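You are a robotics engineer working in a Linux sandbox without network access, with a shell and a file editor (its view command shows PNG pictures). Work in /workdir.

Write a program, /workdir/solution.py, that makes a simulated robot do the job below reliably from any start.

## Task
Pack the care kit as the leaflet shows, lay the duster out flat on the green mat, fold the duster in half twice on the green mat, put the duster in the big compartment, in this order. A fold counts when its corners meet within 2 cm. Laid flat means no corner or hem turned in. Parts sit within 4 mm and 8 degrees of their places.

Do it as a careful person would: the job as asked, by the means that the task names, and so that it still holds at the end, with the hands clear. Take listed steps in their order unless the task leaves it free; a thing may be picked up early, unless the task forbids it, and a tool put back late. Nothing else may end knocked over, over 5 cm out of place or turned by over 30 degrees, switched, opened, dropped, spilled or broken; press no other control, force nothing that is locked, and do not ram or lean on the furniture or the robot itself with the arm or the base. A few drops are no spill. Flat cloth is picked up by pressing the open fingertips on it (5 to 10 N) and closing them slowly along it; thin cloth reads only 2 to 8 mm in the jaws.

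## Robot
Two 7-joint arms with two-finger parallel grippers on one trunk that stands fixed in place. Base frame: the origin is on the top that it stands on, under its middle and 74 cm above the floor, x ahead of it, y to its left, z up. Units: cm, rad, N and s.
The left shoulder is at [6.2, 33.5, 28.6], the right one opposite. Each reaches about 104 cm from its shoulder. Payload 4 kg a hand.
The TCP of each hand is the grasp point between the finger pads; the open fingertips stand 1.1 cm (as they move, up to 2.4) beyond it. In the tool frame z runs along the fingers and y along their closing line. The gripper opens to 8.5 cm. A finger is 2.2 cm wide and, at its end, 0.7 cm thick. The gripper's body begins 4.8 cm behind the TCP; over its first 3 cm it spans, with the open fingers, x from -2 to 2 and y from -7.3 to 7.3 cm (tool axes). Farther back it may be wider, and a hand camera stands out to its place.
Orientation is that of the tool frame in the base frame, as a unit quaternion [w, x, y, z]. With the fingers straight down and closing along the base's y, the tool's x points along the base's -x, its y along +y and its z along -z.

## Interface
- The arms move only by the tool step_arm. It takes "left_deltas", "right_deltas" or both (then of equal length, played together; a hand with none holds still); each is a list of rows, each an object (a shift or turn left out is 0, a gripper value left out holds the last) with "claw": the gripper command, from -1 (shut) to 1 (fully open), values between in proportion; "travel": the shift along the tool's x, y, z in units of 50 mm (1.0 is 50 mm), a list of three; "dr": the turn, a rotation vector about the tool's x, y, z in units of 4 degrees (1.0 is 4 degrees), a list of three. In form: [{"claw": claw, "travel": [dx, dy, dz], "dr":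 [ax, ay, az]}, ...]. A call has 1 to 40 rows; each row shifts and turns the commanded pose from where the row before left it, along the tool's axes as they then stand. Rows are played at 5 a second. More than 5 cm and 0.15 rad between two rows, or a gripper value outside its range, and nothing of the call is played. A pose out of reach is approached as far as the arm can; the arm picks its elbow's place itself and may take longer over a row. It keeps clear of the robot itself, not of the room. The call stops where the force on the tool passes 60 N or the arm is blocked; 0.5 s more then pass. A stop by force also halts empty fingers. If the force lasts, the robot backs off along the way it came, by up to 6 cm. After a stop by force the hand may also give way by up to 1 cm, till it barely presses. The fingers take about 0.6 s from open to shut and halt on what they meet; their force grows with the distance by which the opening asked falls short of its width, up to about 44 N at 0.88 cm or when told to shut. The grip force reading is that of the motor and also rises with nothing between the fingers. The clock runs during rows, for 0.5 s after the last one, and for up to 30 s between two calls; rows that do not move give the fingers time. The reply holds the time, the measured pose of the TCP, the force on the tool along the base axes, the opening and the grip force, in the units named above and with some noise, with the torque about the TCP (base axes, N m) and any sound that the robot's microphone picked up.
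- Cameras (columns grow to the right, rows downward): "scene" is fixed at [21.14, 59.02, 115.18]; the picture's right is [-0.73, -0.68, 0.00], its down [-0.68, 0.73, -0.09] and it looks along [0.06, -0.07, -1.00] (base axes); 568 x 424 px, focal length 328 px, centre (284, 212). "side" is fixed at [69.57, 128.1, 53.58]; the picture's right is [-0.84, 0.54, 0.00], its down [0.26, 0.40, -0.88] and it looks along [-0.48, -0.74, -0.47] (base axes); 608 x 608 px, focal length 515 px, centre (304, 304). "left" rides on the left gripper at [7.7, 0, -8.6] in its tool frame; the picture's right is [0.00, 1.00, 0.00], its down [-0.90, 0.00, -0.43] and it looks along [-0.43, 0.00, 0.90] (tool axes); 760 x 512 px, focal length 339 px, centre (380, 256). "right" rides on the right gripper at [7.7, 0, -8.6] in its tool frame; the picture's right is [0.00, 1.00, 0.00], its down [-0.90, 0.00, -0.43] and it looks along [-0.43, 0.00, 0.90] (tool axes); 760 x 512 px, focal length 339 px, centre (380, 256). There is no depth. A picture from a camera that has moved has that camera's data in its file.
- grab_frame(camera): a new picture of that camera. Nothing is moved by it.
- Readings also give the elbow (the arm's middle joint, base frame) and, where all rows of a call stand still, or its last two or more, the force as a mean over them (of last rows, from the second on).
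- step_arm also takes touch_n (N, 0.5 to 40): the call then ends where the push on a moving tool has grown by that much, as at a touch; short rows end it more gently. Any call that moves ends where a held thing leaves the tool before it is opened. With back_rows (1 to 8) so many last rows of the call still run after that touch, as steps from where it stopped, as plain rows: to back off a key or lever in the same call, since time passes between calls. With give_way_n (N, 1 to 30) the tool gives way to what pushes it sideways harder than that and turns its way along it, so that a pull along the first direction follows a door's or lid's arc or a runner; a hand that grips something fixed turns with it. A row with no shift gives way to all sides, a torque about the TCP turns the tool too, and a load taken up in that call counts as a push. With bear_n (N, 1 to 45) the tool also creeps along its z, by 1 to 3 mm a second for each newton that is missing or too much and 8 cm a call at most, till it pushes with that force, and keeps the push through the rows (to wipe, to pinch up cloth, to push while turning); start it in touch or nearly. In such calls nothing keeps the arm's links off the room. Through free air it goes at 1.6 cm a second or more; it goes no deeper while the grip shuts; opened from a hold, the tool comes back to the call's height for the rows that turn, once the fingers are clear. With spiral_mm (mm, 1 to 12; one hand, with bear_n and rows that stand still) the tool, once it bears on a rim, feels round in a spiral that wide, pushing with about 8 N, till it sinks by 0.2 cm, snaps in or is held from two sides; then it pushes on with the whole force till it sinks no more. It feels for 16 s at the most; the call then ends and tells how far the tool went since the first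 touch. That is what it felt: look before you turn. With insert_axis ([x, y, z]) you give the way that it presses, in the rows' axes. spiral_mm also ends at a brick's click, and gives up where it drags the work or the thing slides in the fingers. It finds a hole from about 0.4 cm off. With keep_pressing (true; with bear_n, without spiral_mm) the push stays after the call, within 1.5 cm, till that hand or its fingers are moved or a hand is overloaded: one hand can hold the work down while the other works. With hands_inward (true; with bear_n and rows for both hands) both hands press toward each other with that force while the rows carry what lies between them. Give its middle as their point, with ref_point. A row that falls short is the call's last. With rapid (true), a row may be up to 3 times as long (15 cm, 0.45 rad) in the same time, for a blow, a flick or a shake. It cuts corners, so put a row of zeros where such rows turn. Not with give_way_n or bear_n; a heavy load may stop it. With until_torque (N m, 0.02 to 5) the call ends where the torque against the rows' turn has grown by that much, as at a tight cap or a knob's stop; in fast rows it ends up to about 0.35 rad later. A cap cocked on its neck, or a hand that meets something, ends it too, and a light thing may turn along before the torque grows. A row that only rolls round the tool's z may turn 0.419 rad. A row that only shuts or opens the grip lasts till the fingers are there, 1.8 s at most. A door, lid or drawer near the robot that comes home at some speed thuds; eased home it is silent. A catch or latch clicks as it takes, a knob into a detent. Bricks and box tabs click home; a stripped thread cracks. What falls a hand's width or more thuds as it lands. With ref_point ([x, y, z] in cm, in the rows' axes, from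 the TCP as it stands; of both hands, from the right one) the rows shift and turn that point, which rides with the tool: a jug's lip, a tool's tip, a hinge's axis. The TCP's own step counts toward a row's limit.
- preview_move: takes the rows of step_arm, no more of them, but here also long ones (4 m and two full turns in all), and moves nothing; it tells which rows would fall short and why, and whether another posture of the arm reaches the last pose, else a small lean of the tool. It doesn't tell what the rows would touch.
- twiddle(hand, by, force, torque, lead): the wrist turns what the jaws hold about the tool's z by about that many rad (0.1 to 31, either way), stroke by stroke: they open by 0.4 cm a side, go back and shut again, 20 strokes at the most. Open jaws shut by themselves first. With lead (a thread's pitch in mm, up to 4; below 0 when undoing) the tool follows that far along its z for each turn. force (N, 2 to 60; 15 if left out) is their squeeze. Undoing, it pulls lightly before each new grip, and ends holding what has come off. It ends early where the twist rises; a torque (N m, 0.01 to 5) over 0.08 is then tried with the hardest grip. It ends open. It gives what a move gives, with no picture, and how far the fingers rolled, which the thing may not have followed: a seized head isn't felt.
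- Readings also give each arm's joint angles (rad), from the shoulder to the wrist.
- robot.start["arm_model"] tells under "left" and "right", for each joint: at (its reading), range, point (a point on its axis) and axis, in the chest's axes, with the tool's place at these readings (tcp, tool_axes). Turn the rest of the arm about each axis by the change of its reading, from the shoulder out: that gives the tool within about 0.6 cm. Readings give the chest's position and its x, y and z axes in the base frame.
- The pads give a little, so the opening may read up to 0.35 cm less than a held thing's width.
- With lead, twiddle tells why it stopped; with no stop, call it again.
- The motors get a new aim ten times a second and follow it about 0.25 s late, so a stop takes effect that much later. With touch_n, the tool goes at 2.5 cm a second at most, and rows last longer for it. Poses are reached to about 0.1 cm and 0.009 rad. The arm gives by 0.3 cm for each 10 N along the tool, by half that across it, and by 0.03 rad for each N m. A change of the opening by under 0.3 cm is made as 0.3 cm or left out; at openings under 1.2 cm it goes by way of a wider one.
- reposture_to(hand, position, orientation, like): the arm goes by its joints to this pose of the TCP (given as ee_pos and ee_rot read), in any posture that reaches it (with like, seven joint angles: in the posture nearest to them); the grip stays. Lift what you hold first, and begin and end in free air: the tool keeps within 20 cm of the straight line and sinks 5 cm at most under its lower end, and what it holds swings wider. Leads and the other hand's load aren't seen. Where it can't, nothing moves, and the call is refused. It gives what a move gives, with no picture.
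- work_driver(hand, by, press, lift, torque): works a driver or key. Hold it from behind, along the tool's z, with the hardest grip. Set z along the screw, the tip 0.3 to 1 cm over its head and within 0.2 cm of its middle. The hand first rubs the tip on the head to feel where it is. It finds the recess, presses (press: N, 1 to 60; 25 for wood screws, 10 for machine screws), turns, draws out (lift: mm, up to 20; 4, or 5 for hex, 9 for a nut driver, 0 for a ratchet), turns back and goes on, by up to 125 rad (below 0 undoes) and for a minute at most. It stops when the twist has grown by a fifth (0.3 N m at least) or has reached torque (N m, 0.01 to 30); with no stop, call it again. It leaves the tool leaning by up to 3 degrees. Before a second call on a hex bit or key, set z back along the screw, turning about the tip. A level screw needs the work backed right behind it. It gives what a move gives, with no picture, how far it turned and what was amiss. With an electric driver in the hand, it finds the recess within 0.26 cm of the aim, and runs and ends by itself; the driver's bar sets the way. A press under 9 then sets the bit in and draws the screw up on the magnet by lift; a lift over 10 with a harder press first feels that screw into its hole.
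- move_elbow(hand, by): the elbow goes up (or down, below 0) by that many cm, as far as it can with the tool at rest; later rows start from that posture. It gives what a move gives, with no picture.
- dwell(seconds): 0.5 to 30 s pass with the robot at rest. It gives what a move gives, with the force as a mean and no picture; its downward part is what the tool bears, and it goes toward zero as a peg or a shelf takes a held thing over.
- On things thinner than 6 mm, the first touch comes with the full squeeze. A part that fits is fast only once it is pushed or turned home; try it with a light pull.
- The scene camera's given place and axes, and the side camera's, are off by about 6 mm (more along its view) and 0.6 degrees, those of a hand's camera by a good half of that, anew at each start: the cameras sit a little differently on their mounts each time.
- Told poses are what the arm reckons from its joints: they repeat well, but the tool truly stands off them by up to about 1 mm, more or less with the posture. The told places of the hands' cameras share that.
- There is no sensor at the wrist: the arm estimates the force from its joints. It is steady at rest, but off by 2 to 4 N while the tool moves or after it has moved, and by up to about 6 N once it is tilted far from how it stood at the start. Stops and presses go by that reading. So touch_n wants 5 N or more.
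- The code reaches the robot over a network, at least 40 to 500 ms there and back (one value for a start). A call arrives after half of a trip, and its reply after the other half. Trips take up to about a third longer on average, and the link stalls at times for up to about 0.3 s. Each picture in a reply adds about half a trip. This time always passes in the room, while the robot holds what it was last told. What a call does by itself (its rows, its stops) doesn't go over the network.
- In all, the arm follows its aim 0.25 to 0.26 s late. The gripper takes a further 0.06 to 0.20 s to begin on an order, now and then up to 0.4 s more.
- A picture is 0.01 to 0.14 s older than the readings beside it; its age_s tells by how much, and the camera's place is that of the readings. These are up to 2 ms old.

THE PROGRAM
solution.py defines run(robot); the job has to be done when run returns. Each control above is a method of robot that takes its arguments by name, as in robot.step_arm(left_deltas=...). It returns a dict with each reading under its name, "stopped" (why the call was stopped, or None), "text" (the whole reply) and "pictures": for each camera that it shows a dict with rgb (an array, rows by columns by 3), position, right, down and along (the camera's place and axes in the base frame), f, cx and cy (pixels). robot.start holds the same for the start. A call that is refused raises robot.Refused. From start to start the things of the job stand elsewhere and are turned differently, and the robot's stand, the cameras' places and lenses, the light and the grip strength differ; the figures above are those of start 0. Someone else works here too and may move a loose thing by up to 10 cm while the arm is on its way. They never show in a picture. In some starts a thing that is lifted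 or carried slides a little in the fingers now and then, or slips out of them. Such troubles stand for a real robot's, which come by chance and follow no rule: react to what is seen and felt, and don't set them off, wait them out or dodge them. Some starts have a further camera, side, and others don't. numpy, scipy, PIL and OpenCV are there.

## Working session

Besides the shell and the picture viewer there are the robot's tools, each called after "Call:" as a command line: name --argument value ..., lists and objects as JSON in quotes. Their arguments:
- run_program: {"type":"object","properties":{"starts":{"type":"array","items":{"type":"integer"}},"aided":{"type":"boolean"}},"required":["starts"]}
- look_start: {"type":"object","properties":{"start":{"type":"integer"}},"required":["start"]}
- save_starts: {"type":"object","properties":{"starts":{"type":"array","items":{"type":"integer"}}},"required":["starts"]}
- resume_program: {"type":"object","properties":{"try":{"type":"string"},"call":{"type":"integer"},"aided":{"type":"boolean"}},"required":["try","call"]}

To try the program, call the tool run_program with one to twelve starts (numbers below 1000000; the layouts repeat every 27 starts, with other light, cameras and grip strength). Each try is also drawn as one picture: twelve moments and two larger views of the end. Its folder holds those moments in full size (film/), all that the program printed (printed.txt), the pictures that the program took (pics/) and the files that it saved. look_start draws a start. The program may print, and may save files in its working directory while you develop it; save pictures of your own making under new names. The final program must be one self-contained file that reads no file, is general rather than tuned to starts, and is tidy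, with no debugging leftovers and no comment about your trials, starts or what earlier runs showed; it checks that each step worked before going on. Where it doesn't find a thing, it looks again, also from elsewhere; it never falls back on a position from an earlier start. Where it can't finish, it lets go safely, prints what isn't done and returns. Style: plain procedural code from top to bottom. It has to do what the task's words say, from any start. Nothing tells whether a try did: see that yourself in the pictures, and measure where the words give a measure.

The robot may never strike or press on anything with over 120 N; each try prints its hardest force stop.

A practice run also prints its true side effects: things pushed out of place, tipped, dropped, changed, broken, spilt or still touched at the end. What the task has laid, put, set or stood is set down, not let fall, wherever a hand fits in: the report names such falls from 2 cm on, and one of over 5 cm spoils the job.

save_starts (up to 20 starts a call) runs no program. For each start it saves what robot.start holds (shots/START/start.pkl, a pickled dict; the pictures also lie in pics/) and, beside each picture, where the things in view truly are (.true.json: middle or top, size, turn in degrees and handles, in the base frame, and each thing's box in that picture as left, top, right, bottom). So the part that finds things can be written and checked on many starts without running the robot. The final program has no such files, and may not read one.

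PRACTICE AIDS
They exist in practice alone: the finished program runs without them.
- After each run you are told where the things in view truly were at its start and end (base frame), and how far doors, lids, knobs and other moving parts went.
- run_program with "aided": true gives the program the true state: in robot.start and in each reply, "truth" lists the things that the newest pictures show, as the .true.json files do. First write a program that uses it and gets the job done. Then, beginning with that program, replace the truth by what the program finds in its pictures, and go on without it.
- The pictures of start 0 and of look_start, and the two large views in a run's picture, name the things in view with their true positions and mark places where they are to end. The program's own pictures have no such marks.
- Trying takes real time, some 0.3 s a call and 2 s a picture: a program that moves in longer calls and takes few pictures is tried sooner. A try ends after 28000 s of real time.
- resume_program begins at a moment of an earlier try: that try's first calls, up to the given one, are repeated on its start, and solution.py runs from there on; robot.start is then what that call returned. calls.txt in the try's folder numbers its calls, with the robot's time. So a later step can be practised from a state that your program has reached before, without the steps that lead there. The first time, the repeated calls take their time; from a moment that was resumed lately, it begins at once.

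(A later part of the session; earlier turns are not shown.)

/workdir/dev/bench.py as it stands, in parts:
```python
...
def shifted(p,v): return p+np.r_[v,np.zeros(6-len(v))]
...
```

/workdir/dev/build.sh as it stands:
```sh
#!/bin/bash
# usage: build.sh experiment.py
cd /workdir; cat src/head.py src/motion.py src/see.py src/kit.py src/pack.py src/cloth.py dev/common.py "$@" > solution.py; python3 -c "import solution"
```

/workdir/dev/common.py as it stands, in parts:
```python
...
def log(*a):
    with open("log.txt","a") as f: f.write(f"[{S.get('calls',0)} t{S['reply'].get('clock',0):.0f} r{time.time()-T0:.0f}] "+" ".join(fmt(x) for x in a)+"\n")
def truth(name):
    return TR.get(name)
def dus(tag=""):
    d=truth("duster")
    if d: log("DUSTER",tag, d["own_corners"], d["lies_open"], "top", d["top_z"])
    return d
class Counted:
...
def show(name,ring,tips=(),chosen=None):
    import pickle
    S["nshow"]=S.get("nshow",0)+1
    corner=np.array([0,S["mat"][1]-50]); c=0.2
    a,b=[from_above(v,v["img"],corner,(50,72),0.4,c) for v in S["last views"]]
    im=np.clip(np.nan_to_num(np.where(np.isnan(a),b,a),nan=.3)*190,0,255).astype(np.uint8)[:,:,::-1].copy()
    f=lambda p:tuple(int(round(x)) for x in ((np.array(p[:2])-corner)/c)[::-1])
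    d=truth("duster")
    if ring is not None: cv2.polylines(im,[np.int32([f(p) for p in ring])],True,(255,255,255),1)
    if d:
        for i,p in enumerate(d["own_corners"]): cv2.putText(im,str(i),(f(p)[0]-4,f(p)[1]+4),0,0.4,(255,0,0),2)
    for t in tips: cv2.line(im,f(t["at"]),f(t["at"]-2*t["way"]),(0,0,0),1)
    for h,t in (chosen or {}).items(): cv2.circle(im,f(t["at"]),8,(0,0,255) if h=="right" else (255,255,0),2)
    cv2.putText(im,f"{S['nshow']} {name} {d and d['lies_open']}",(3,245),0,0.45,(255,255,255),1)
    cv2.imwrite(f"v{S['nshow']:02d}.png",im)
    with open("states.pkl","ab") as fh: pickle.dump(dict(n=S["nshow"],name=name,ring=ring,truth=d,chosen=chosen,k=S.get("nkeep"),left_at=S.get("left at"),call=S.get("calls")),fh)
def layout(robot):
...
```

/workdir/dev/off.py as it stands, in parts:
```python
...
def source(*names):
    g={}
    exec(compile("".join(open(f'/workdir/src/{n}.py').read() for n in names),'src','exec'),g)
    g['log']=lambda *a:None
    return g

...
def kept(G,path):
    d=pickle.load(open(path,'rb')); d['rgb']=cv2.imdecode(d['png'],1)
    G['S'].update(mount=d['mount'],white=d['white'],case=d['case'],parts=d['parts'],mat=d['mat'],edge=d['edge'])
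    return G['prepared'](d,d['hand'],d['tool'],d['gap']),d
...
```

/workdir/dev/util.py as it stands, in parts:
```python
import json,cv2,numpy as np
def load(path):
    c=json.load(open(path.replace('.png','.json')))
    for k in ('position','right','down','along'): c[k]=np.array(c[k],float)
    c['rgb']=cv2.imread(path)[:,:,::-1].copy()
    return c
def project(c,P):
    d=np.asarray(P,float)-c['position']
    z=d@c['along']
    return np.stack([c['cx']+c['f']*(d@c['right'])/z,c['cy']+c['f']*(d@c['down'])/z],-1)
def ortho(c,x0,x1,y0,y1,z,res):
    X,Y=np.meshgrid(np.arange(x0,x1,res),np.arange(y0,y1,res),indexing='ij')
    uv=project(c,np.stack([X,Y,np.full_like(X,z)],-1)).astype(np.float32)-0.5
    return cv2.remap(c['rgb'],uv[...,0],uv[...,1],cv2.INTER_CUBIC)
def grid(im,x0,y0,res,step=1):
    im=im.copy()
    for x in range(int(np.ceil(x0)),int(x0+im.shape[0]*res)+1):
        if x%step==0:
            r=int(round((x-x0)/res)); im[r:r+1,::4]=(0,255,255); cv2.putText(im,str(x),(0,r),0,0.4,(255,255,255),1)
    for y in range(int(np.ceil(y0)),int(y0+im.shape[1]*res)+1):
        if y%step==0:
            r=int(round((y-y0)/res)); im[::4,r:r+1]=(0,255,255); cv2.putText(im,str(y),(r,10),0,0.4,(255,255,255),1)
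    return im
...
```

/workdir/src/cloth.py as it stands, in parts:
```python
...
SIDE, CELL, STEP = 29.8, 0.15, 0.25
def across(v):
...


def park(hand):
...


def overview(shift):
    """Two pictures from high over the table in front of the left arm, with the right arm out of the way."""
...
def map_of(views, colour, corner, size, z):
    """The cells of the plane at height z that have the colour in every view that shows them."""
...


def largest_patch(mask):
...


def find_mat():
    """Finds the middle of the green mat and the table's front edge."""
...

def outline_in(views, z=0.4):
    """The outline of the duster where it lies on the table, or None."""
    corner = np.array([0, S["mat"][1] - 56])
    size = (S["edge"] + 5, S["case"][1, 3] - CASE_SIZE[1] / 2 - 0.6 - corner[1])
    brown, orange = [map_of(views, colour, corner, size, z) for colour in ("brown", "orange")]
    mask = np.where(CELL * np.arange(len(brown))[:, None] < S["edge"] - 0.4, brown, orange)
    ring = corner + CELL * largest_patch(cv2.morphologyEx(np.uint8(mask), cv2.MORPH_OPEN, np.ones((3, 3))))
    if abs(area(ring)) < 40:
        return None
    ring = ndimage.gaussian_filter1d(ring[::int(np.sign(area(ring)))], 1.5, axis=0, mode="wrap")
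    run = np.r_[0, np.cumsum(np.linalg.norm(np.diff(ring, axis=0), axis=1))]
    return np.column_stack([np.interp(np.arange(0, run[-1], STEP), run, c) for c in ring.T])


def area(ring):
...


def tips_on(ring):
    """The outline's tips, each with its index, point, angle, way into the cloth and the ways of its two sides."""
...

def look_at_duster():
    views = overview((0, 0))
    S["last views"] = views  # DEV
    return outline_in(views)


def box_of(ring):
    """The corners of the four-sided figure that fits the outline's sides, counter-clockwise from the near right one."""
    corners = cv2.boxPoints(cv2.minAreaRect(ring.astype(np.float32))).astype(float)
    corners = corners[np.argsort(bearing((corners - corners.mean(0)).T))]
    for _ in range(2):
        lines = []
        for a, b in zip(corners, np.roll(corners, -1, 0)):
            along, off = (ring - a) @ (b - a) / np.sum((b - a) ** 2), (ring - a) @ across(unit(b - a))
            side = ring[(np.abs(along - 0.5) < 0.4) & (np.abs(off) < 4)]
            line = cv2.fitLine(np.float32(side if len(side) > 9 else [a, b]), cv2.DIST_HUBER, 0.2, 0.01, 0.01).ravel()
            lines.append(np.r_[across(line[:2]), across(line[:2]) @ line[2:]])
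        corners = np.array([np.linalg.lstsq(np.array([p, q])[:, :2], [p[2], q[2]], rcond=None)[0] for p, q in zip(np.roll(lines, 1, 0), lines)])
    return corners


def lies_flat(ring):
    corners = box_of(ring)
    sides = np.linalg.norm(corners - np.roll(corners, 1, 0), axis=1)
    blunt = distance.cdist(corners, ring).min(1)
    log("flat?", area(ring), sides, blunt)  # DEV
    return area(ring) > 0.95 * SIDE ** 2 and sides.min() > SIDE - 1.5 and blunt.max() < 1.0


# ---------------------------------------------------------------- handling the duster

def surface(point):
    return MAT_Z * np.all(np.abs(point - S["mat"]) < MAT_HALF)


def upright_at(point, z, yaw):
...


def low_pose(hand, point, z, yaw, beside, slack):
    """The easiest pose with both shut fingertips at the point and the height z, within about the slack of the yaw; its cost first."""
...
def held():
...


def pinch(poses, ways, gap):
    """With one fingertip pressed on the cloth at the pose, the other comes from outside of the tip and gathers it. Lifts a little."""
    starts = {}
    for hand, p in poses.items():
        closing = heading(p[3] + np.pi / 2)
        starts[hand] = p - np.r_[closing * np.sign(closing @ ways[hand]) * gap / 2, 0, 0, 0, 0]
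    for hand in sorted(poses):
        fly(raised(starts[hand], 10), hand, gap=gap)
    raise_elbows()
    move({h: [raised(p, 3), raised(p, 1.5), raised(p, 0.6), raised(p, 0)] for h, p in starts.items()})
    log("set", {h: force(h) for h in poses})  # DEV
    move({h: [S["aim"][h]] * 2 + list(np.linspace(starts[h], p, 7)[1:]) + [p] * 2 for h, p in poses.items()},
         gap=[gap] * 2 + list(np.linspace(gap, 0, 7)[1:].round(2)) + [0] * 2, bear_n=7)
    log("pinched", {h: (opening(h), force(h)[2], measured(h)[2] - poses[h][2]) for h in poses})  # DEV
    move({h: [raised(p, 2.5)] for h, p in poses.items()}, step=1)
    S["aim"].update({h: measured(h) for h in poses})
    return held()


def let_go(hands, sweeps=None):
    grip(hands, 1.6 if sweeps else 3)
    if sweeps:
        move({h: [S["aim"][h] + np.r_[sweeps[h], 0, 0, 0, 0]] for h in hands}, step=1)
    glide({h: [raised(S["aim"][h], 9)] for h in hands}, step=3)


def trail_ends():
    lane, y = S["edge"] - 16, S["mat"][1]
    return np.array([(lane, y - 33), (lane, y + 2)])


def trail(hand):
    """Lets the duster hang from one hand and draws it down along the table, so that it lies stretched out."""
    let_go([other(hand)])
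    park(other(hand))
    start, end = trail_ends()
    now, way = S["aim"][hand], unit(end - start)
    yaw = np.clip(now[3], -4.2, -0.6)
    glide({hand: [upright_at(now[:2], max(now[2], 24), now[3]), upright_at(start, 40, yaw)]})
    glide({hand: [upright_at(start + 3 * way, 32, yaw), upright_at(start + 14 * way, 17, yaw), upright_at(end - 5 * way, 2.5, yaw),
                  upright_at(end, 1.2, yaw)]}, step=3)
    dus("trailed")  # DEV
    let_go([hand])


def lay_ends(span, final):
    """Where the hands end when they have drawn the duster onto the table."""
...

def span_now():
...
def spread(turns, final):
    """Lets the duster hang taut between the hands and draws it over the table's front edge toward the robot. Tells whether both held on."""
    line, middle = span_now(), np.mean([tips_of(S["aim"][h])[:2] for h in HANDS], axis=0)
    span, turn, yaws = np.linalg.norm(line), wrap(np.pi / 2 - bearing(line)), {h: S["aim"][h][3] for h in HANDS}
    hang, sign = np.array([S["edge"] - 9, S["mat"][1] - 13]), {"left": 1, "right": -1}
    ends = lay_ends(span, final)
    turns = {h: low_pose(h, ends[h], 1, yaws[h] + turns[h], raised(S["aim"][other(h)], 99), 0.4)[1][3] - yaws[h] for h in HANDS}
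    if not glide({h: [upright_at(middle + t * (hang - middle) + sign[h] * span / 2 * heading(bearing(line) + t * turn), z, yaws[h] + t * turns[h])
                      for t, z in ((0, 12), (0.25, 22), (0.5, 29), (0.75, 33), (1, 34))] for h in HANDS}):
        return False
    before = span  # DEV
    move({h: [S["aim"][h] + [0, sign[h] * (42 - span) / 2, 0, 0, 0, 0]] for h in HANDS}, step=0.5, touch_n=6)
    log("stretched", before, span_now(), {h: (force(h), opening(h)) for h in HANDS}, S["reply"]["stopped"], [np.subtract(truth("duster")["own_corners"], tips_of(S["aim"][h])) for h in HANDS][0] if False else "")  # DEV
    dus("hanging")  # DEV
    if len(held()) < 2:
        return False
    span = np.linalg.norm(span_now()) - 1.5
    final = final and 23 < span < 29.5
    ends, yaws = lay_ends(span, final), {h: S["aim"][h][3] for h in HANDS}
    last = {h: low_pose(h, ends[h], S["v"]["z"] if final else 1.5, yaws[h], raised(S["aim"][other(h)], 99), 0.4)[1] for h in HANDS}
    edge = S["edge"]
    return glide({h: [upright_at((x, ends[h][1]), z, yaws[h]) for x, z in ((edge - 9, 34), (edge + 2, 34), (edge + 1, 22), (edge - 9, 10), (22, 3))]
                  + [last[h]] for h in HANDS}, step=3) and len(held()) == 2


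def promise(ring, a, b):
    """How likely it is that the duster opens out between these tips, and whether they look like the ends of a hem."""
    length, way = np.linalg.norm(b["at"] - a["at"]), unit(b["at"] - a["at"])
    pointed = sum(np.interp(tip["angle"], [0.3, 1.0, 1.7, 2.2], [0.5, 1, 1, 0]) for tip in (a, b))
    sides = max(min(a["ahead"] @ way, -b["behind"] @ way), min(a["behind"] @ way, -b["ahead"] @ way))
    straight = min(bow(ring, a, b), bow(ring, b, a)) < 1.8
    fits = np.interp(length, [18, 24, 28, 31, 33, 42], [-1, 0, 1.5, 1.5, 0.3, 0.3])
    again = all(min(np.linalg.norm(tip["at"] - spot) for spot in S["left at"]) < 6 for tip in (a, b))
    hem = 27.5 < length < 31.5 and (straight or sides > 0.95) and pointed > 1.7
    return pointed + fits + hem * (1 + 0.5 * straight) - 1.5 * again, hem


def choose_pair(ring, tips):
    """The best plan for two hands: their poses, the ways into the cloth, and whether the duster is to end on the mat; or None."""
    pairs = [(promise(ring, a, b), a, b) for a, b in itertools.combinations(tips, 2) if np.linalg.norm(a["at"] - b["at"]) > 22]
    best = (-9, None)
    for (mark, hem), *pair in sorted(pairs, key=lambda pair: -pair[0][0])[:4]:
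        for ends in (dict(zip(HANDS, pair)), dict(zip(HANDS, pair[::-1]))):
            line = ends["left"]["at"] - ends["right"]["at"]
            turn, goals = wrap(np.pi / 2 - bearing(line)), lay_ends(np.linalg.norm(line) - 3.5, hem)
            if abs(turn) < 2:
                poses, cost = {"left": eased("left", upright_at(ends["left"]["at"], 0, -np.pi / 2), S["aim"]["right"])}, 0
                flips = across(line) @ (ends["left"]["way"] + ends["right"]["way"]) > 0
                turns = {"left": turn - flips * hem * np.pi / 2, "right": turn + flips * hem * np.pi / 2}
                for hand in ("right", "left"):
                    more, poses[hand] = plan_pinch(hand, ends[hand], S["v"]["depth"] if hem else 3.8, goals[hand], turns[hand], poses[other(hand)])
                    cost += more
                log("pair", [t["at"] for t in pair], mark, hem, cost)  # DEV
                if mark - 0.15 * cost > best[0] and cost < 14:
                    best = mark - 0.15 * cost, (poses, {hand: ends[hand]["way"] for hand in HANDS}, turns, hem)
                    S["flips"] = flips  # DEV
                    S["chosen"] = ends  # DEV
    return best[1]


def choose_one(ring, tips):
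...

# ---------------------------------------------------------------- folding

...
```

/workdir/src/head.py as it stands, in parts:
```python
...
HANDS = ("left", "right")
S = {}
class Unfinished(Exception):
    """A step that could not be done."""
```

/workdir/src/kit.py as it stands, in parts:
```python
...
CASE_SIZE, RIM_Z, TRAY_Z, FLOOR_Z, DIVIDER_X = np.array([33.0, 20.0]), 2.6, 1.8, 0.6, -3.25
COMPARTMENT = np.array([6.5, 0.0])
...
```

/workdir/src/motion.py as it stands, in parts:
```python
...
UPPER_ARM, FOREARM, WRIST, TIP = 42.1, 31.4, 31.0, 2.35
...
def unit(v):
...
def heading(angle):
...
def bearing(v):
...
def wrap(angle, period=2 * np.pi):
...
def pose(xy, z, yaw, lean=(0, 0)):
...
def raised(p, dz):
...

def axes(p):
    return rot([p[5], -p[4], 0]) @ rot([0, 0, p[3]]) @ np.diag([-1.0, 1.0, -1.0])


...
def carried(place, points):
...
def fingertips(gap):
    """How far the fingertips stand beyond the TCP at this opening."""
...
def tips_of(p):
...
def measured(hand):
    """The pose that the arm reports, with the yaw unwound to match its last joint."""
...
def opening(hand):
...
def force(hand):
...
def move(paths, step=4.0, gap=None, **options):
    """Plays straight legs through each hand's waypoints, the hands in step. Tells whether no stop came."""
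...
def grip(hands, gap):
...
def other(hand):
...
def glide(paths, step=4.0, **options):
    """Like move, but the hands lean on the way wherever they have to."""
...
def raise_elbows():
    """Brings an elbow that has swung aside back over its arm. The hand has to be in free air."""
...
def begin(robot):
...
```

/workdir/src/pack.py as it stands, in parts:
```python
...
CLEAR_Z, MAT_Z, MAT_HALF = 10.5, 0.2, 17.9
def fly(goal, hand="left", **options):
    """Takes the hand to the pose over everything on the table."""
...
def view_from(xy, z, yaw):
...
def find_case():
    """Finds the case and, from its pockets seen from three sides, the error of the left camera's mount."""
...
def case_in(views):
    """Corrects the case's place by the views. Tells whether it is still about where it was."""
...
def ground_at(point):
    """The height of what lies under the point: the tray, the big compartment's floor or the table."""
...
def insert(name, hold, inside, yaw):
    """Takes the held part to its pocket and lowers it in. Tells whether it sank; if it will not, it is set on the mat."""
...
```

View /tmp/a.png

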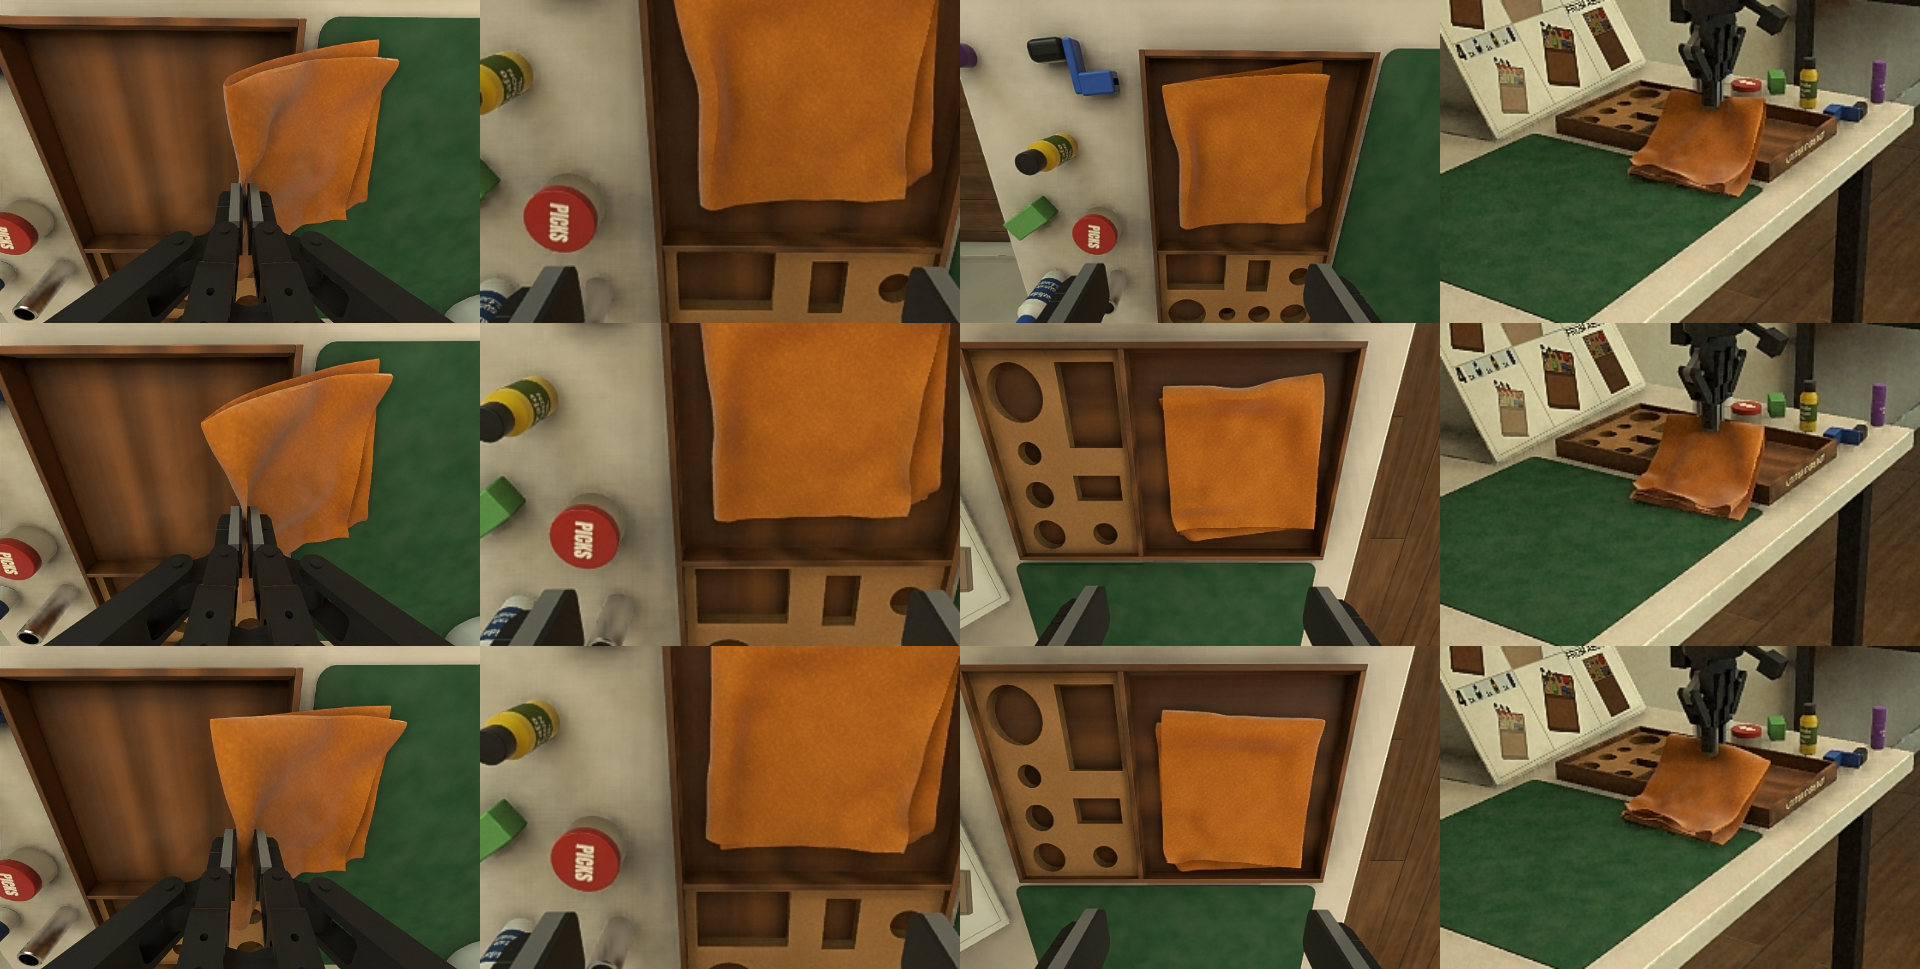

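```bash
cd /workdir; cat dev/off.py dev/top.py dev/mock.py dev/t12.py; grep -h "pinched\|VARIANT" runs/024*/log.txt; ls runs | head -80 | tr '\n' ' '; du -sh runs
```

```text
"""offline helpers: exec the src files into one namespace"""
import sys,glob,json,pickle
sys.path.insert(0,'/workdir/dev')
import util
def source(*names):
    g={}
    exec(compile("".join(open(f'/workdir/src/{n}.py').read() for n in names),'src','exec'),g)
    g['log']=lambda *a:None
    return g

import re,numpy as np,cv2
def old_view(G,path,gap=8.5):
    s=util.load(path); R=np.column_stack([s['right'],s['down'],s['along']])
    Rt=R@np.array([[0,-.9026,-.4305],[1,0,0],[0,-.4305,.9026]]).T
    T=np.eye(4); T[:3,:3]=Rt; T[:3,3]=s['position']-Rt@[7.7,0,-8.6]
    return G['prepared'](s,'left',T,gap)
def run_mount(d):
    v=[float(x) for x in re.findall(r'-?\d+\.\d+',[l for l in open(d+'/log.txt') if 'CASE' in l][0].split('CASE')[1])]
    return np.r_[v[3:6],np.radians(v[6:9])]
def kept(G,path):
    d=pickle.load(open(path,'rb')); d['rgb']=cv2.imdecode(d['png'],1)
    G['S'].update(mount=d['mount'],white=d['white'],case=d['case'],parts=d['parts'],mat=d['mat'],edge=d['edge'])
    return G['prepared'](d,d['hand'],d['tool'],d['gap']),d
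def rgb8(v,scale=1):
    im=np.clip(np.nan_to_num(v['img'],nan=.6)*190,0,255).astype(np.uint8)
    return cv2.resize(im,None,fx=scale,fy=scale,interpolation=cv2.INTER_CUBIC)
"""top.py out.png x0 y0 sx sy cell cols k-files...: rectified crops"""
import sys; sys.path.insert(0,'/workdir/dev')
import off,numpy as np,cv2
G=off.source('head','motion','see')
out=sys.argv[1]; x0,y0,sx,sy,c=map(float,sys.argv[2:7]); cols=int(sys.argv[7]); T=[]
for f in sys.argv[8:]:
    v,d=off.kept(G,f)
    im=np.clip(np.nan_to_num(G['from_above'](v,v['img'],np.array([x0,y0]),(sx,sy),0.6,c),nan=.3)*215,0,255).astype(np.uint8)[:,:,::-1].copy()
    t=d['truth'].get('duster')
    if t:
        for i,p in enumerate(t['own_corners']):
            q=G['on_plane'](v,G['project'](v,np.array(p)),0.6); u=(int((q[1]-y0)/c),int((q[0]-x0)/c)); cv2.circle(im,u,2,(255,0,0),-1); cv2.putText(im,str(i),(u[0]+3,u[1]),0,0.35,(255,255,255),1)
    cv2.putText(im,f.split('_start')[1][:-4],(3,12),0,0.45,(0,255,255),1); T.append(im)
while len(T)%cols: T.append(0*T[0])
cv2.imwrite(out,np.vstack([np.hstack(T[i:i+cols]) for i in range(0,len(T),cols)]))
"""a kinematic stand-in for the robot: pictures are drawn from a polygon, to catch coding errors"""
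import sys,pickle,numpy as np,cv2,os
sys.path.insert(0,'/workdir')
from scipy.spatial.transform import Rotation
import solution as G
class Mock:
    class Refused(Exception): pass
    def __init__(s):
        s.start=pickle.load(open('/workdir/shots/0/start.pkl','rb')); s.r={k:v for k,v in s.start.items()}; s.r['text']=''; s.r['stopped']=None
        s.yaw={h:None for h in G.HANDS}; s.n=0; s.hold=0.25
        s.start['truth']=[dict(name='duster',own_corners=[[0,0,0]]*4,lies_open=0,top_z=0)]
    def step_arm(s,left_deltas=None,right_deltas=None,**o):
        for h,rows in (('left',left_deltas),('right',right_deltas)):
            if not rows: continue
            assert len(rows)<=40
            p=np.array(s.r[h+'_ee_pos'],float); R=Rotation.from_quat(np.roll(s.r[h+'_ee_rot'],-1)).as_matrix()
            if s.yaw[h] is None: s.yaw[h]=G.S['aim'][h][3]
            for k,row in enumerate(rows):
                if o.get('touch_n')==6 and k>2: s.r['stopped']='touch'; break
                t=np.array(row.get('travel',[0,0,0]))*5; d=np.array(row.get('dr',[0,0,0]))*np.radians(4)
                assert np.linalg.norm(t)<=5.001 and np.linalg.norm(d)<=.1501,(t,d)
                p=p+R@t; R=R@G.rot(d); q=G.pose_of(p,R,s.yaw[h]); s.yaw[h]=q[3]
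                if 'claw' in row: s.r[h+'_opening']=max(s.hold,(row['claw']+1)*4.25)
                st=G.strain(h,q[None],G.S['aim'][G.other(h)])[0]
                if st>1.5 and not (left_deltas and right_deltas): print('strain',h,q.round(2),round(st,1))
            else: s.r['stopped']=None
            s.r[h+'_ee_pos']=p.tolist(); s.r[h+'_ee_rot']=np.roll(Rotation.from_matrix(R).as_quat(),1).tolist()
            az=G.bearing(p-G.WRIST*R[:,2]-G.S['shoulder'][h]); j=list(s.r[h+'_joint angles']); j[6]=(s.yaw[h]-az+np.pi)*(-1 if h=='left' else 1); s.r[h+'_joint angles']=j
            s.r[h+'_elbow']=G.skeleton(h,G.pose_of(p,R,s.yaw[h])[None])[0,-1].tolist()
        s.r['clock']+=0.6+0.2*len(left_deltas or right_deltas)
        return dict(s.r)
def poly_ring(P):
    P=np.array(P,float); P=np.vstack([P,P[:1]]); run=np.r_[0,np.cumsum(np.linalg.norm(np.diff(P,axis=0),axis=1))]
    return np.column_stack([np.interp(np.arange(0,run[-1],G.STEP),run,c) for c in P.T])
import sys; sys.path.insert(0,'/workdir/dev')
from mock import *
import off,glob,time
os.makedirs('/tmp/m',exist_ok=True); os.chdir('/tmp/m'); os.system('rm -f *')
G.begin(G.Counted(Mock())); S=G.S
S.update(mat=np.array([22.7,43]),edge=45.0,case=G.flat_place((23.7,72.5),0,0)); S["left at"]=[np.zeros(2)]
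pics=sorted(glob.glob('/workdir/runs/009_start[346]/pics/0[0-9][1-9]_left.png'))[:12]
it=iter(np.repeat(pics,2))
def pic(hand='left'):
    S['white']={}; S['last view']=off.old_view(vars(G),str(next(it,pics[0]))); return S['last view']
G.picture=pic
t=time.time()
for k in range(10): G.one_round(G.look_at_duster())
print(time.time()-t, S['reply']['clock'])
C=np.array([[11.3,25.5],[41,25.5],[41,55.3],[11.3,55.3]])
for k in range(3): G.overview((0,0)); G.one_round(poly_ring(C))
G.first_fold(C,2,np.pi/2,4.5,11,.7); G.overview((0,0))
C[1:3,0]=26.5; G.second_fold(C,3.3,.6,3,10); G.overview((0,0)); C[:2,1]=40; G.put_away(C,3.8)
G.picture=lambda: off.old_view(vars(G),pics[0]); G.find_mat()
os.system("grep -E 'fold plan|MAT|ROUND' log.txt")
[0 t233 r1] VARIANT {depth: 2.60, lean: 0.00, off: 0, gap: 2.40, z: 1.50, z2: 1.35}
[3 t241 r25] pinched {left: [0.80 7.70 0.35]}
[22 t284 r114] pinched {left: [0.83 6.70 0.16]}
003_start0 004_start0 005_start1 005_start2 005_start3 005_start4 006_start1 007_start1 008_start3 008_start4 008_start5 008_start6 009_start0 009_start10 009_start11 009_start13 009_start3 009_start4 009_start5 009_start6 010_start0 010_start10 010_start11 010_start18 010_start19 010_start2 010_start22 010_start7 011_start1 011_start12 011_start14 011_start17 011_start20 011_start22 011_start25 011_start3 011_start8 011_start9 012_start0 012_start12 012_start20 012_start25 012_start4 012_start7 013_start6 014_start0 014_start1 014_start2 014_start3 014_start4 014_start5 014_start6 014_start7 015_start10 015_start11 015_start12 015_start13 015_start14 015_start15 015_start8 015_start9 016_start16 016_start17 016_start18 016_start19 016_start20 016_start21 016_start23 016_start24 017_start23 018_start23 019_start23 020_start23 021_start23 022_start23 023_start23 024_start23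 025_start23 026_start23 027_start23 1.6G	runs
```

```bash
cd /workdir; cat > dev/t14.py <<'EOF'
import sys; sys.path.insert(0,'/workdir/dev')
import off,glob,numpy as np,cv2
G=off.source('head','motion','see','kit')
def stats(px): return " ".join("%s %5.2f %5.2f %5.2f"%(n,*np.percentile(px[:,k],[1,50,99])) for k,n in enumerate("HSV"))
for d in sorted(glob.glob('/workdir/runs/01[456]_*')):
    K=sorted(glob.glob(d+'/k*.pkl'))
    if len(K)<5: continue
    last=off.kept(G,K[4]); case=last[1]['case']; W=[]
    for k in K[:3]:
        v,_=off.kept(G,k); h=G['from_above'](v,v['hsv'],case[:2,3]+(-1.5,-8),(16,16),0.6,0.2).reshape(-1,3); W.append(h[np.isfinite(h[:,0])])
    v=last[0]; D=v['hsv'][cv2.erode(np.uint8(np.nan_to_num(G['mask_of'](v,'orange'))>0),np.ones((5,5)))>0]
    print(d[-11:],'wood',stats(np.vstack(W)),'| duster',stats(D) if len(D) else '')
EOF
python3 dev/t14.py
```

```text
/014_start0 wood H 16.84 24.30 209.69 S  0.04  0.55  0.64 V  0.20  0.58  0.75 | duster H 25.33 28.65 30.02 S  0.70  0.79  0.89 V  0.43  0.73  0.95
/014_start1 wood H 18.32 24.08 208.62 S  0.07  0.54  0.63 V  0.26  0.66  0.86 | duster H 23.44 29.28 31.33 S  0.67  0.76  0.84 V  0.62  0.95  1.20
/014_start2 wood H 19.12 24.92 199.88 S  0.08  0.56  0.65 V  0.19  0.55  0.69 | duster H 27.79 27.79 27.79 S  0.67  0.67  0.67 V  0.43  0.43  0.43
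/014_start3 wood H 18.56 24.60 211.08 S  0.06  0.58  0.67 V  0.18  0.55  0.74 | duster H 25.13 29.35 31.09 S  0.66  0.78  0.92 V  0.35  0.84  1.02
/014_start4 wood H 18.01 24.51 203.56 S  0.06  0.56  0.65 V  0.20  0.57  0.73 | duster H 24.16 29.39 32.17 S  0.66  0.77  0.84 V  0.37  0.93  1.12
/014_start5 wood H 13.72 23.68 213.09 S  0.04  0.55  0.63 V  0.20  0.58  0.75 | duster H 22.95 28.03 30.38 S  0.67  0.77  0.87 V  0.53  0.84  1.03
/014_start6 wood H 16.59 23.25 217.36 S  0.04  0.53  0.63 V  0.20  0.61  0.77 | duster H 24.18 28.92 31.31 S  0.69  0.76  0.87 V  0.54  0.88  1.10
/014_start7 wood H 18.37 23.85 210.89 S  0.07  0.56  0.64 V  0.23  0.60  0.77 | duster H 25.15 28.97 30.98 S  0.68  0.78  0.92 V  0.40  0.80  1.01
015_start10 wood H 17.92 24.53 209.41 S  0.05  0.55  0.64 V  0.19  0.57  0.74 | duster H 24.42 28.94 31.31 S  0.69  0.78  0.87 V  0.54  0.86  1.08
015_start11 wood H 16.44 24.84 209.78 S  0.05  0.56  0.66 V  0.20  0.56  0.73 | duster H 22.75 30.30 31.78 S  0.69  0.76  0.83 V  0.47  1.01  1.09
015_start12 wood H 19.86 24.66 202.89 S  0.06  0.56  0.65 V  0.20  0.55  0.68 | duster H 24.31 28.94 31.27 S  0.68  0.77  0.86 V  0.42  0.77  0.95
015_start13 wood H 17.06 24.67 205.94 S  0.06  0.56  0.65 V  0.20  0.56  0.74 | duster H 23.64 29.03 31.35 S  0.68  0.76  0.89 V  0.42  0.84  0.98
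015_start14 wood H 16.29 24.03 211.36 S  0.06  0.55  0.63 V  0.20  0.58  0.76 | duster H 26.18 30.27 31.44 S  0.69  0.75  0.84 V  0.57  1.07  1.18
015_start15 wood H 18.60 24.31 205.55 S  0.08  0.55  0.64 V  0.21  0.59  0.73 | duster H 26.07 30.04 31.46 S  0.68  0.76  0.85 V  0.39  1.02  1.19
/015_start8 wood H 18.40 24.31 211.44 S  0.04  0.55  0.64 V  0.20  0.64  0.80 | duster H 21.25 29.19 31.55 S  0.67  0.77  0.94 V  0.35  0.91  1.17
/015_start9 wood H 19.55 24.49 208.02 S  0.05  0.53  0.62 V  0.24  0.61  0.78 | duster H 24.25 29.16 31.05 S  0.68  0.77  0.86 V  0.51  0.90  1.12
016_start16 wood H 17.49 24.10 209.51 S  0.04  0.54  0.62 V  0.20  0.55  0.74 | duster H 22.95 27.42 30.29 S  0.67  0.77  0.84 V  0.46  0.79  1.00
016_start17 wood H 15.02 23.94 210.73 S  0.06  0.55  0.65 V  0.21  0.60  0.77 | duster H 24.63 28.37 30.95 S  0.68  0.78  0.88 V  0.62  0.94  1.11
016_start18 wood H 17.07 24.16 210.83 S  0.06  0.53  0.61 V  0.22  0.59  0.76 | duster H 25.53 28.34 30.12 S  0.67  0.78  0.83 V  0.60  0.91  1.04
016_start19 wood H 16.68 24.64 208.62 S  0.09  0.56  0.65 V  0.19  0.58  0.76 | duster H 24.98 28.25 30.33 S  0.68  0.80  0.91 V  0.43  0.74  0.97
016_start20 wood H 15.42 24.22 207.67 S  0.05  0.56  0.66 V  0.19  0.55  0.73 | duster H 24.90 28.44 30.68 S  0.69  0.79  0.90 V  0.43  0.84  1.05
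016_start21 wood H 16.14 24.19 211.09 S  0.05  0.55  0.64 V  0.20  0.62  0.78 | duster H 25.10 28.92 31.59 S  0.70  0.80  0.91 V  0.51  0.92  1.17
016_start23 wood H 17.11 24.55 207.56 S  0.06  0.54  0.63 V  0.20  0.56  0.73 | duster H 22.43 27.93 30.44 S  0.69  0.79  0.87 V  0.49  0.84  1.03
016_start24 wood H 18.12 24.02 206.34 S  0.07  0.54  0.63 V  0.20  0.56  0.73 | duster H 22.57 28.34 30.37 S  0.69  0.78  0.88 V  0.43  0.88  1.06
```

```bash
cd /workdir; cp src/cloth.py dev/cloth_v2.py; python3 - <<'EOF'
import re
s=open('src/cloth.py').read()

s=s[:s.index("def outline_in")]+'''def outline_in(views, z):
    """The outline of the duster at the height z, on the table or in the big compartment, or None."""
    corner = np.array([0, S["mat"][1] - 56])
    size = (S["edge"] + 5, S["case"][1, 3] + CASE_SIZE[1] / 2 - corner[1])
    brown, orange = [map_of(views, colour, corner, size, z) for colour in ("brown", "orange")]
    cells = corner + CELL * np.dstack(np.indices(brown.shape))
    x, y = np.moveaxis((cells - S["case"][:2, 3]) @ S["case"][:2, :2], -1, 0)
    on_table = (cells[..., 0] < S["edge"] - 0.4) & (y < -CASE_SIZE[1] / 2 - 0.6)
    mask = np.where(on_table, brown, orange & ((x > DIVIDER_X) | (y < -CASE_SIZE[1] / 2)))
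'''+s[s.index("    ring = corner + CELL * largest_patch(cv2.morphologyEx(np.uint8(mask), cv2.MORPH_OPEN, np.ones((3, 3))))"):]

a,b=s.index("def look_at_duster"),s.index("def box_of")
s=s[:a]+'''def look_at_compartment():
    views = [view_from(compartment() + shift, 24, yaw) for shift, yaw in (((0, 3), -np.pi / 2), ((-2, -6), -np.pi))]
    case_in(views)
    return views


def look_at_duster(z, in_case):
    """The duster's outline at the height z. Looks from elsewhere while it is not seen."""
    for attempt, shift in enumerate(((0, 0), (7, 0), (4, 10), (4, -8))):
        views = (look_at_compartment() if in_case or attempt else []) + overview(shift)
        S["last views"] = views[-2:]  # DEV
        ring = outline_in(views, z)
        if ring is not None:
            return ring
    raise Unfinished("the duster was not found")


'''+s[b:]

a,b=s.index("def lies_flat"),s.index("# ---------------------------------------------------------------- handling")
s=s[:a]+'''def has_shape(ring, size, short, over, blunt):
    """Whether the outline is a rectangle of this size along x and y, with its sides short or over and its corners blunt by no more."""
    corners = box_of(ring)
    off = np.linalg.norm(np.roll(corners, -1, 0) - corners, axis=1) - np.tile(size, 2)
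    log("shape?", size, area(ring) / np.prod(size), area(ring) / area(corners), off, distance.cdist(corners, ring).min(1))  # DEV
    return -short < off.min() and off.max() < over and distance.cdist(corners, ring).min(1).max() < blunt and area(ring) > 0.96 * area(corners)


def compartment():
    return carried(S["case"], np.r_[COMPARTMENT, 0])[:2]


def put_in(ring):
    return np.abs((ring - compartment()) @ S["case"][:2, :2]).max() < 9.4


'''+s[b:]

s=s.replace('''    return MAT_Z * np.all(np.abs(point - S["mat"]) < MAT_HALF)''','''    return MAT_Z if np.all(np.abs(point - S["mat"]) < MAT_HALF) else ground_at(np.r_[point, 0])''')

a,b=s.index("def pinch("),s.index("def let_go")
s=s[:a]+'''def pinch(poses, gap, ways=None):
    """Presses the open fingertips on the cloth, shuts them at the poses and lifts a little. Returns the hands that hold cloth.

    With a way into the cloth, the inner fingertip stays put while the outer one comes from beyond the edge.
    """
    starts = dict(poses)
    for hand in ways or ():
        closing = heading(poses[hand][3] + np.pi / 2)
        starts[hand] = shifted(poses[hand], -closing * np.sign(closing @ ways[hand]) * gap / 2)
    for hand in sorted(poses):
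        fly(raised(starts[hand], 10), hand, gap=gap)
    raise_elbows()
    move({h: [raised(p, 3), raised(p, 1.5), raised(p, 0.6), raised(p, 0)] for h, p in starts.items()})
    log("set", {h: force(h) for h in poses})  # DEV
    shares = np.r_[0, np.linspace(0, 1, 7), 1, 1]
    move({h: starts[h] + shares[:, None] * (p - starts[h]) for h, p in poses.items()}, gap=gap * (1 - shares), bear_n=7)
    log("pinched", {h: (opening(h), force(h)[2], measured(h)[2] - poses[h][2]) for h in poses})  # DEV
    move({h: [raised(p, 2.5)] for h, p in poses.items()}, step=1)
    S["aim"].update({h: measured(h) for h in poses})
    rel("lifted")  # DEV
    return held()


def stroke(point, shift, gap):
    """Presses the left fingertips lightly on the cloth at the point and draws it along by the shift."""
    yaws = wrap(bearing(shift), np.pi) + np.arange(-2, 1) * np.pi
    p = min((low_pose("left", point, surface(point), yaw, S["aim"]["right"], 0.3) for yaw in yaws), key=lambda plan: plan[0])[1]
    p[:3] += (TIP - fingertips(gap)) * axes(p)[:, 2]
    fly(raised(p, 8), gap=gap)
    move({"left": [raised(p, 2), raised(p, 1), raised(p, 0.4)]})
    move({"left": [raised(p, 0.4)] * 2 + [shifted(raised(p, 0.4), shift)]}, step=0.5, bear_n=4)
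    log("stroked", point, shift, force("left"))  # DEV
    glide({"left": [raised(S["aim"]["left"], 9)]}, step=3)


'''+s[b:]

a,b=s.index("def let_go"),s.index("def trail_ends")
s=s[:a]+'''def let_go(hands, gap=3.0, sweeps=None):
    """Opens the fingers, sweeps the loose flap outward with them and lifts the hands."""
    grip(hands, gap)
    if sweeps:
        move({h: [shifted(S["aim"][h], sweeps[h])] for h in hands}, step=1)
    glide({h: [raised(S["aim"][h], 9)] for h in hands}, step=3)


def set_down(hands):
    """Lowers what the hands still hold, over the table, and lets go."""
    if held():
        spots = {h: np.minimum(tips_of(S["aim"][h])[:2], (S["edge"] - 8, 999)) for h in held()}
        glide({h: [upright_at(spots[h], z, S["aim"][h][3]) for z in (tips_of(S["aim"][h])[2], surface(spots[h]) + 1.2)] for h in spots}, step=3)
    let_go(hands)


'''+s[b:]

s=s.replace('''    dus("trailed")  # DEV
''','''    dus("trailed")  # DEV
    S["creased"] = [end]
''')
a,b=s.index("    before = span  # DEV"),s.index("def promise")
s=s[:a]+'''    before = span  # DEV
    move({h: [shifted(S["aim"][h], (0, sign[h] * (42 - span) / 2))] for h in HANDS}, step=0.5, touch_n=6)
    log("stretched", before, span_now(), {h: (force(h), opening(h)) for h in HANDS}, S["reply"]["stopped"])  # DEV
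    dus("hanging")  # DEV
    if len(held()) < 2:
        return False
    span = np.linalg.norm(span_now()) - S["v"]["slack"]
    final = final and 23 < span < 30
    ends, yaws, edge = lay_ends(span, final), {h: S["aim"][h][3] for h in HANDS}, S["edge"]
    way = (edge - 9, 34), (edge + 2, 34), (edge + 1, 22), (edge - 9, 10), (22, 3)
    last = {h: low_pose(h, ends[h], 0.42 if final else 1.5, yaws[h], raised(S["aim"][other(h)], 99), 0.4)[1] for h in HANDS}
    if not glide({h: [upright_at((x, ends[h][1]), z, yaws[h]) for x, z in way] + [last[h]] for h in HANDS}, step=3) or len(held()) < 2:
        return False
    dus("laid")  # DEV
    S["creased"] = list(ends.values())
    let_go(HANDS, *((1.6, {"right": (-3.2, -3.8), "left": (-3.5, 3.5)}) if final else ()))
    return True


'''+s[b:]
s=s.replace('''    again = all(min(np.linalg.norm(tip["at"] - spot) for spot in S["left at"]) < 6 for tip in (a, b))
''','''    creased = sum(any(np.linalg.norm(tip["at"] - spot) < 6 for spot in S["creased"]) for tip in (a, b))
''').replace("- 1.5 * again, hem","- 0.4 * creased ** 2, hem")
s=s.replace('''S["v"]["depth"] if hem else 3.8''','''3.4 if hem else 3.8''')

s=s[:s.index("# ---------------------------------------------------------------- folding")]+'''def open_out(ring):
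    """One step toward a flat duster: both hands spread it by two tips or, failing that, one hand trails it out."""
    tips = tips_on(ring)
    plan = choose_pair(ring, tips)
    poses, ways = plan[:2] if plan else choose_one(ring, tips)
    show(("hem" if plan[3] else "pair") + " flip" * int(S["flips"]) if plan else "one", ring, tips, S["chosen"])  # DEV
    if "left" not in poses:
        park("left")
    if len(pinch(poses, 6.0 if not plan else 4.8 if plan[3] else 5.2, ways)) < len(poses):
        set_down(list(poses))
    elif not (plan and spread(*plan[2:])):
        trail(held()[0]) if held() else let_go(HANDS)


def off_mat(corners):
    """The shift that brings the flat duster onto the mat, as far as the left arm's column allows."""
    low, high = corners.min(0), corners.max(0)
    least = np.maximum(S["mat"] - MAT_HALF, (S["shoulder"]["left"][0] + 5.3, 0))
    return np.maximum(least - low, np.minimum(0, S["mat"] + MAT_HALF - high))


def slide(corners):
    """Draws the flat duster onto the mat by its leading side."""
    shift = off_mat(corners)
    middle, shift = corners.mean(0), shift + 0.8 * unit(shift) * (0, 1)
    stroke(middle + unit(shift) / np.abs(unit(shift)).max() * (SIDE / 2 - 3) * (0.3 if shift[0] < -abs(shift[1]) else 1), shift, 8.0)


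# ---------------------------------------------------------------- folding

def side_tip(corners, k):
    """The middle of the side that follows the corner k, and the way into the cloth from there."""
    a, b = corners[k], corners[(k + 1) % 4]
    return (a + b) / 2, across(unit(b - a))


def first_fold(corners):
    """Both hands lift the duster by the ends of its middle line and lay the two hanging halves down together."""
    right, left = [far + unit(near - far) * (SIDE + np.linalg.norm(near - far)) / 4 for near, far in (corners[:2], corners[:1:-1])]
    way, half, drop = unit(left - right), np.linalg.norm(left - right) / 2 - 1.4, SIDE / 2 - 2.5
    poses = {"left": low_pose("left", left - 1.4 * way, MAT_Z, bearing(-way), S["aim"]["right"], 0)[1]}
    poses["right"] = low_pose("right", right + 1.4 * way, MAT_Z, bearing(-way), poses["left"], 0)[1]
    path = (-3, drop + 2.5), (-1, drop - 1), (0.45 * drop, 0.62 * drop), (0.8 * drop, 0.25 * drop + 0.5), (drop, 1.3)
    paths = {h: [raised(poses[h], drop + 2.5)] + [upright_at(S["mat"] + (2.3 + x, side * half - 1), z, -np.pi / 2) for x, z in path]
             for h, side in (("left", 1), ("right", -1))}
    if len(pinch(poses, 5)) == 2 and glide(paths, step=2):
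        dus("laid")  # DEV
        let_go(HANDS, 2.5, {h: (3.5, 0) for h in HANDS})
    else:
        set_down(HANDS)


def arch(start, end, height):
    """Poses that carry the fingertips over in an arch, from one pose to another."""
    path = []
    for angle in np.linspace(0, np.pi, 9)[1:]:
        share = (1 - np.cos(angle)) / 2
        p = start + share * (end - start)
        p[:3] += tips_of(start) + share * (tips_of(end) - tips_of(start)) - tips_of(p) + [0, 0, height * np.sin(angle)]
        path.append(p)
    return path


def second_fold(corners):
    """The left hand takes the left end over onto the right one."""
    (start, way), (goal, _), depth = side_tip(corners, 2), side_tip(corners, 0), S["v"]["d2"]
    p = low_pose("left", start + depth * way, MAT_Z, bearing(way) - np.pi / 2, S["aim"]["right"], 0)[1]
    end = pose((0, 0), 0, bearing(way) - np.pi / 2, -0.7 * way)
    end[:3] = np.r_[goal - depth * way, 1.9] - tips_of(end)
    if pinch({"left": p}, depth + 1.5, {"left": way}) and glide({"left": arch(S["aim"]["left"], end, 10)}, step=2):
        dus("held")  # DEV
        let_go(["left"], 2.2, {"left": 5 * way})
    else:
        set_down(["left"])


def put_away(corners):
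    """The left hand draws the folded duster by its closed left side over the wall into the big compartment."""
    start, way = side_tip(corners, 2)
    point, middle = start + 2.9 * way, compartment()
    p = low_pose("left", point, surface(point), bearing(way) - np.pi / 2, S["aim"]["right"], 0)[1]
    tips = tips_of(p)
    p[4:] += 0.5 * way
    p[:3] += tips - tips_of(p)
    way_over = [upright_at(point + (0, 5), 4.2, p[3])] + [upright_at(middle + (0, y), z, -np.pi) for y, z in ((-16, 7), (-6, 7), (2, 4.5))]
    path = [q for q in way_over if q[1] > point[1] + 2 and q[1] < middle[1] + 3] + [upright_at(middle + (0, 6.5), 2.3, -np.pi)]
    if pinch({"left": p}, 5.2, {"left": way}) and glide({"left": path}, step=1.8):
        dus("put")  # DEV
        let_go(["left"])
        dus("released")  # DEV
        stroke(middle - (3, 0), np.array([0, -S["v"]["back"]]), 0)
    else:
        set_down(["left"])


def duster_job():
    """Takes the next step that the duster's look calls for, until it lies folded twice in the big compartment."""
    S["creased"], folds, taken = [], 0, False
    for _ in range(40):
        ring = look_at_duster(0.4 + 0.4 * folds, taken)
        corners = box_of(ring)
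        seen(ring, folds, taken)  # DEV
        if folds == 2 and has_shape(ring, (SIDE / 2, SIDE / 2), 2, 2.2 if taken else 1.6, 2.2):
            if put_in(ring):
                return
            show("put", ring)  # DEV
            look_at_compartment()
            put_away(corners)
            taken = True
        elif folds and has_shape(ring, (SIDE / 2, SIDE), 2, 1.2, 2):
            show("fold2", ring)  # DEV
            second_fold(corners)
            folds = 2
        elif not has_shape(ring, (SIDE, SIDE), 1.5, 1.2, 1.1):
            open_out(ring)
            folds, taken = 0, False
        elif np.abs(off_mat(corners)).max() > 1.5:
            show("slide", ring)  # DEV
            slide(corners)
        else:
            show("fold1", ring)  # DEV
            first_fold(corners)
            folds = 1
    raise Unfinished("the duster is not folded twice and in the big compartment")
'''
open('src/cloth.py','w').write(s)
m=open('src/motion.py').read()
m=m.replace('''def axes(p):''','''def shifted(p, xy):
    return p + [xy[0], xy[1], 0, 0, 0, 0]


def axes(p):''',1)
open('src/motion.py','w').write(m)
c=open('dev/common.py').read()
c=c.replace('corner=np.array([0,S["mat"][1]-50]); c=0.2','corner=np.array([0,S["mat"][1]-46]); c=0.2').replace('(50,72),0.4,c)','(48,68),0.4,c)').replace("(3,245)","(3,235)").replace('left_at=S.get("left at")','left_at=S.get("creased")')
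c=c.replace('''    S["nshow"]=S.get("nshow",0)+1''','''    S["nshow"]=S.get("nshow",0)+1; log("ROUND",S["nshow"],name)''')
c=c.replace('''    import pickle
    S["nshow"]''','''    import pickle
    S["nshow"]''')
c+='''def true_corners(): return np.array(truth("duster")["own_corners"])
def rel(tag):
    if truth("duster"): c=true_corners(); log("HOLD",tag,{h:(opening(h),np.sort(np.linalg.norm(c-tips_of(measured(h)),axis=1))[:2]) for h in HANDS})
def seen(ring,folds,taken):
    d=truth("duster")
    if d:
        c=true_corners(); log("SEEN",folds,int(taken),"open",d["lies_open"],"top",d["top_z"],"dist",distance.pdist(c[:,:2]),"z",c[:,2],"mid",c.mean(0)[:2]-S["mat"],c)
    if S["reply"]["clock"]>S.get("limit",1e9): show("end",ring); raise Unfinished("dev limit")
'''
open('dev/common.py','w').write(c)
EOF
cat > dev/e16.py <<'EOF'
RNG=np.random.default_rng()
def run(robot):
    begin(Counted(robot)); S["limit"]=480
    S["v"]=dict(slack=RNG.choice([0.7,1.5]),d2=RNG.choice([3.3,4.0]),back=2.0); log("VARIANT",S["v"])
    try:
        park("right"); find_case(); find_mat(); duster_job(); log("DONE")
    except Unfinished as e: print(e); log("FAIL",e)
EOF
dev/build.sh dev/e16.py; sed -n '/^def spread/,/^def promise/p' src/cloth.py | head -20
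```

```text
def spread(turns, final):
    """Lets the duster hang taut between the hands and draws it over the table's front edge toward the robot. Tells whether both held on."""
    line, middle = span_now(), np.mean([tips_of(S["aim"][h])[:2] for h in HANDS], axis=0)
    span, turn, yaws = np.linalg.norm(line), wrap(np.pi / 2 - bearing(line)), {h: S["aim"][h][3] for h in HANDS}
    hang, sign = np.array([S["edge"] - 9, S["mat"][1] - 13]), {"left": 1, "right": -1}
    ends = lay_ends(span, final)
    turns = {h: low_pose(h, ends[h], 1, yaws[h] + turns[h], raised(S["aim"][other(h)], 99), 0.4)[1][3] - yaws[h] for h in HANDS}
    if not glide({h: [upright_at(middle + t * (hang - middle) + sign[h] * span / 2 * heading(bearing(line) + t * turn), z, yaws[h] + t * turns[h])
                      for t, z in ((0, 12), (0.25, 22), (0.5, 29), (0.75, 33), (1, 34))] for h in HANDS}):
        return False
    before = span  # DEV
    move({h: [shifted(S["aim"][h], (0, sign[h] * (42 - span) / 2))] for h in HANDS}, step=0.5, touch_n=6)
    log("stretched", before, span_now(), {h: (force(h), opening(h)) for h in HANDS}, S["reply"]["stopped"])  # DEV
    dus("hanging")  # DEV
    if len(held()) < 2:
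        return False
    span = np.linalg.norm(span_now()) - S["v"]["slack"]
    final = final and 23 < span < 30
    ends, yaws, edge = lay_ends(span, final), {h: S["aim"][h][3] for h in HANDS}, S["edge"]
    way = (edge - 9, 34), (edge + 2, 34), (edge + 1, 22), (edge - 9, 10), (22, 3)
```

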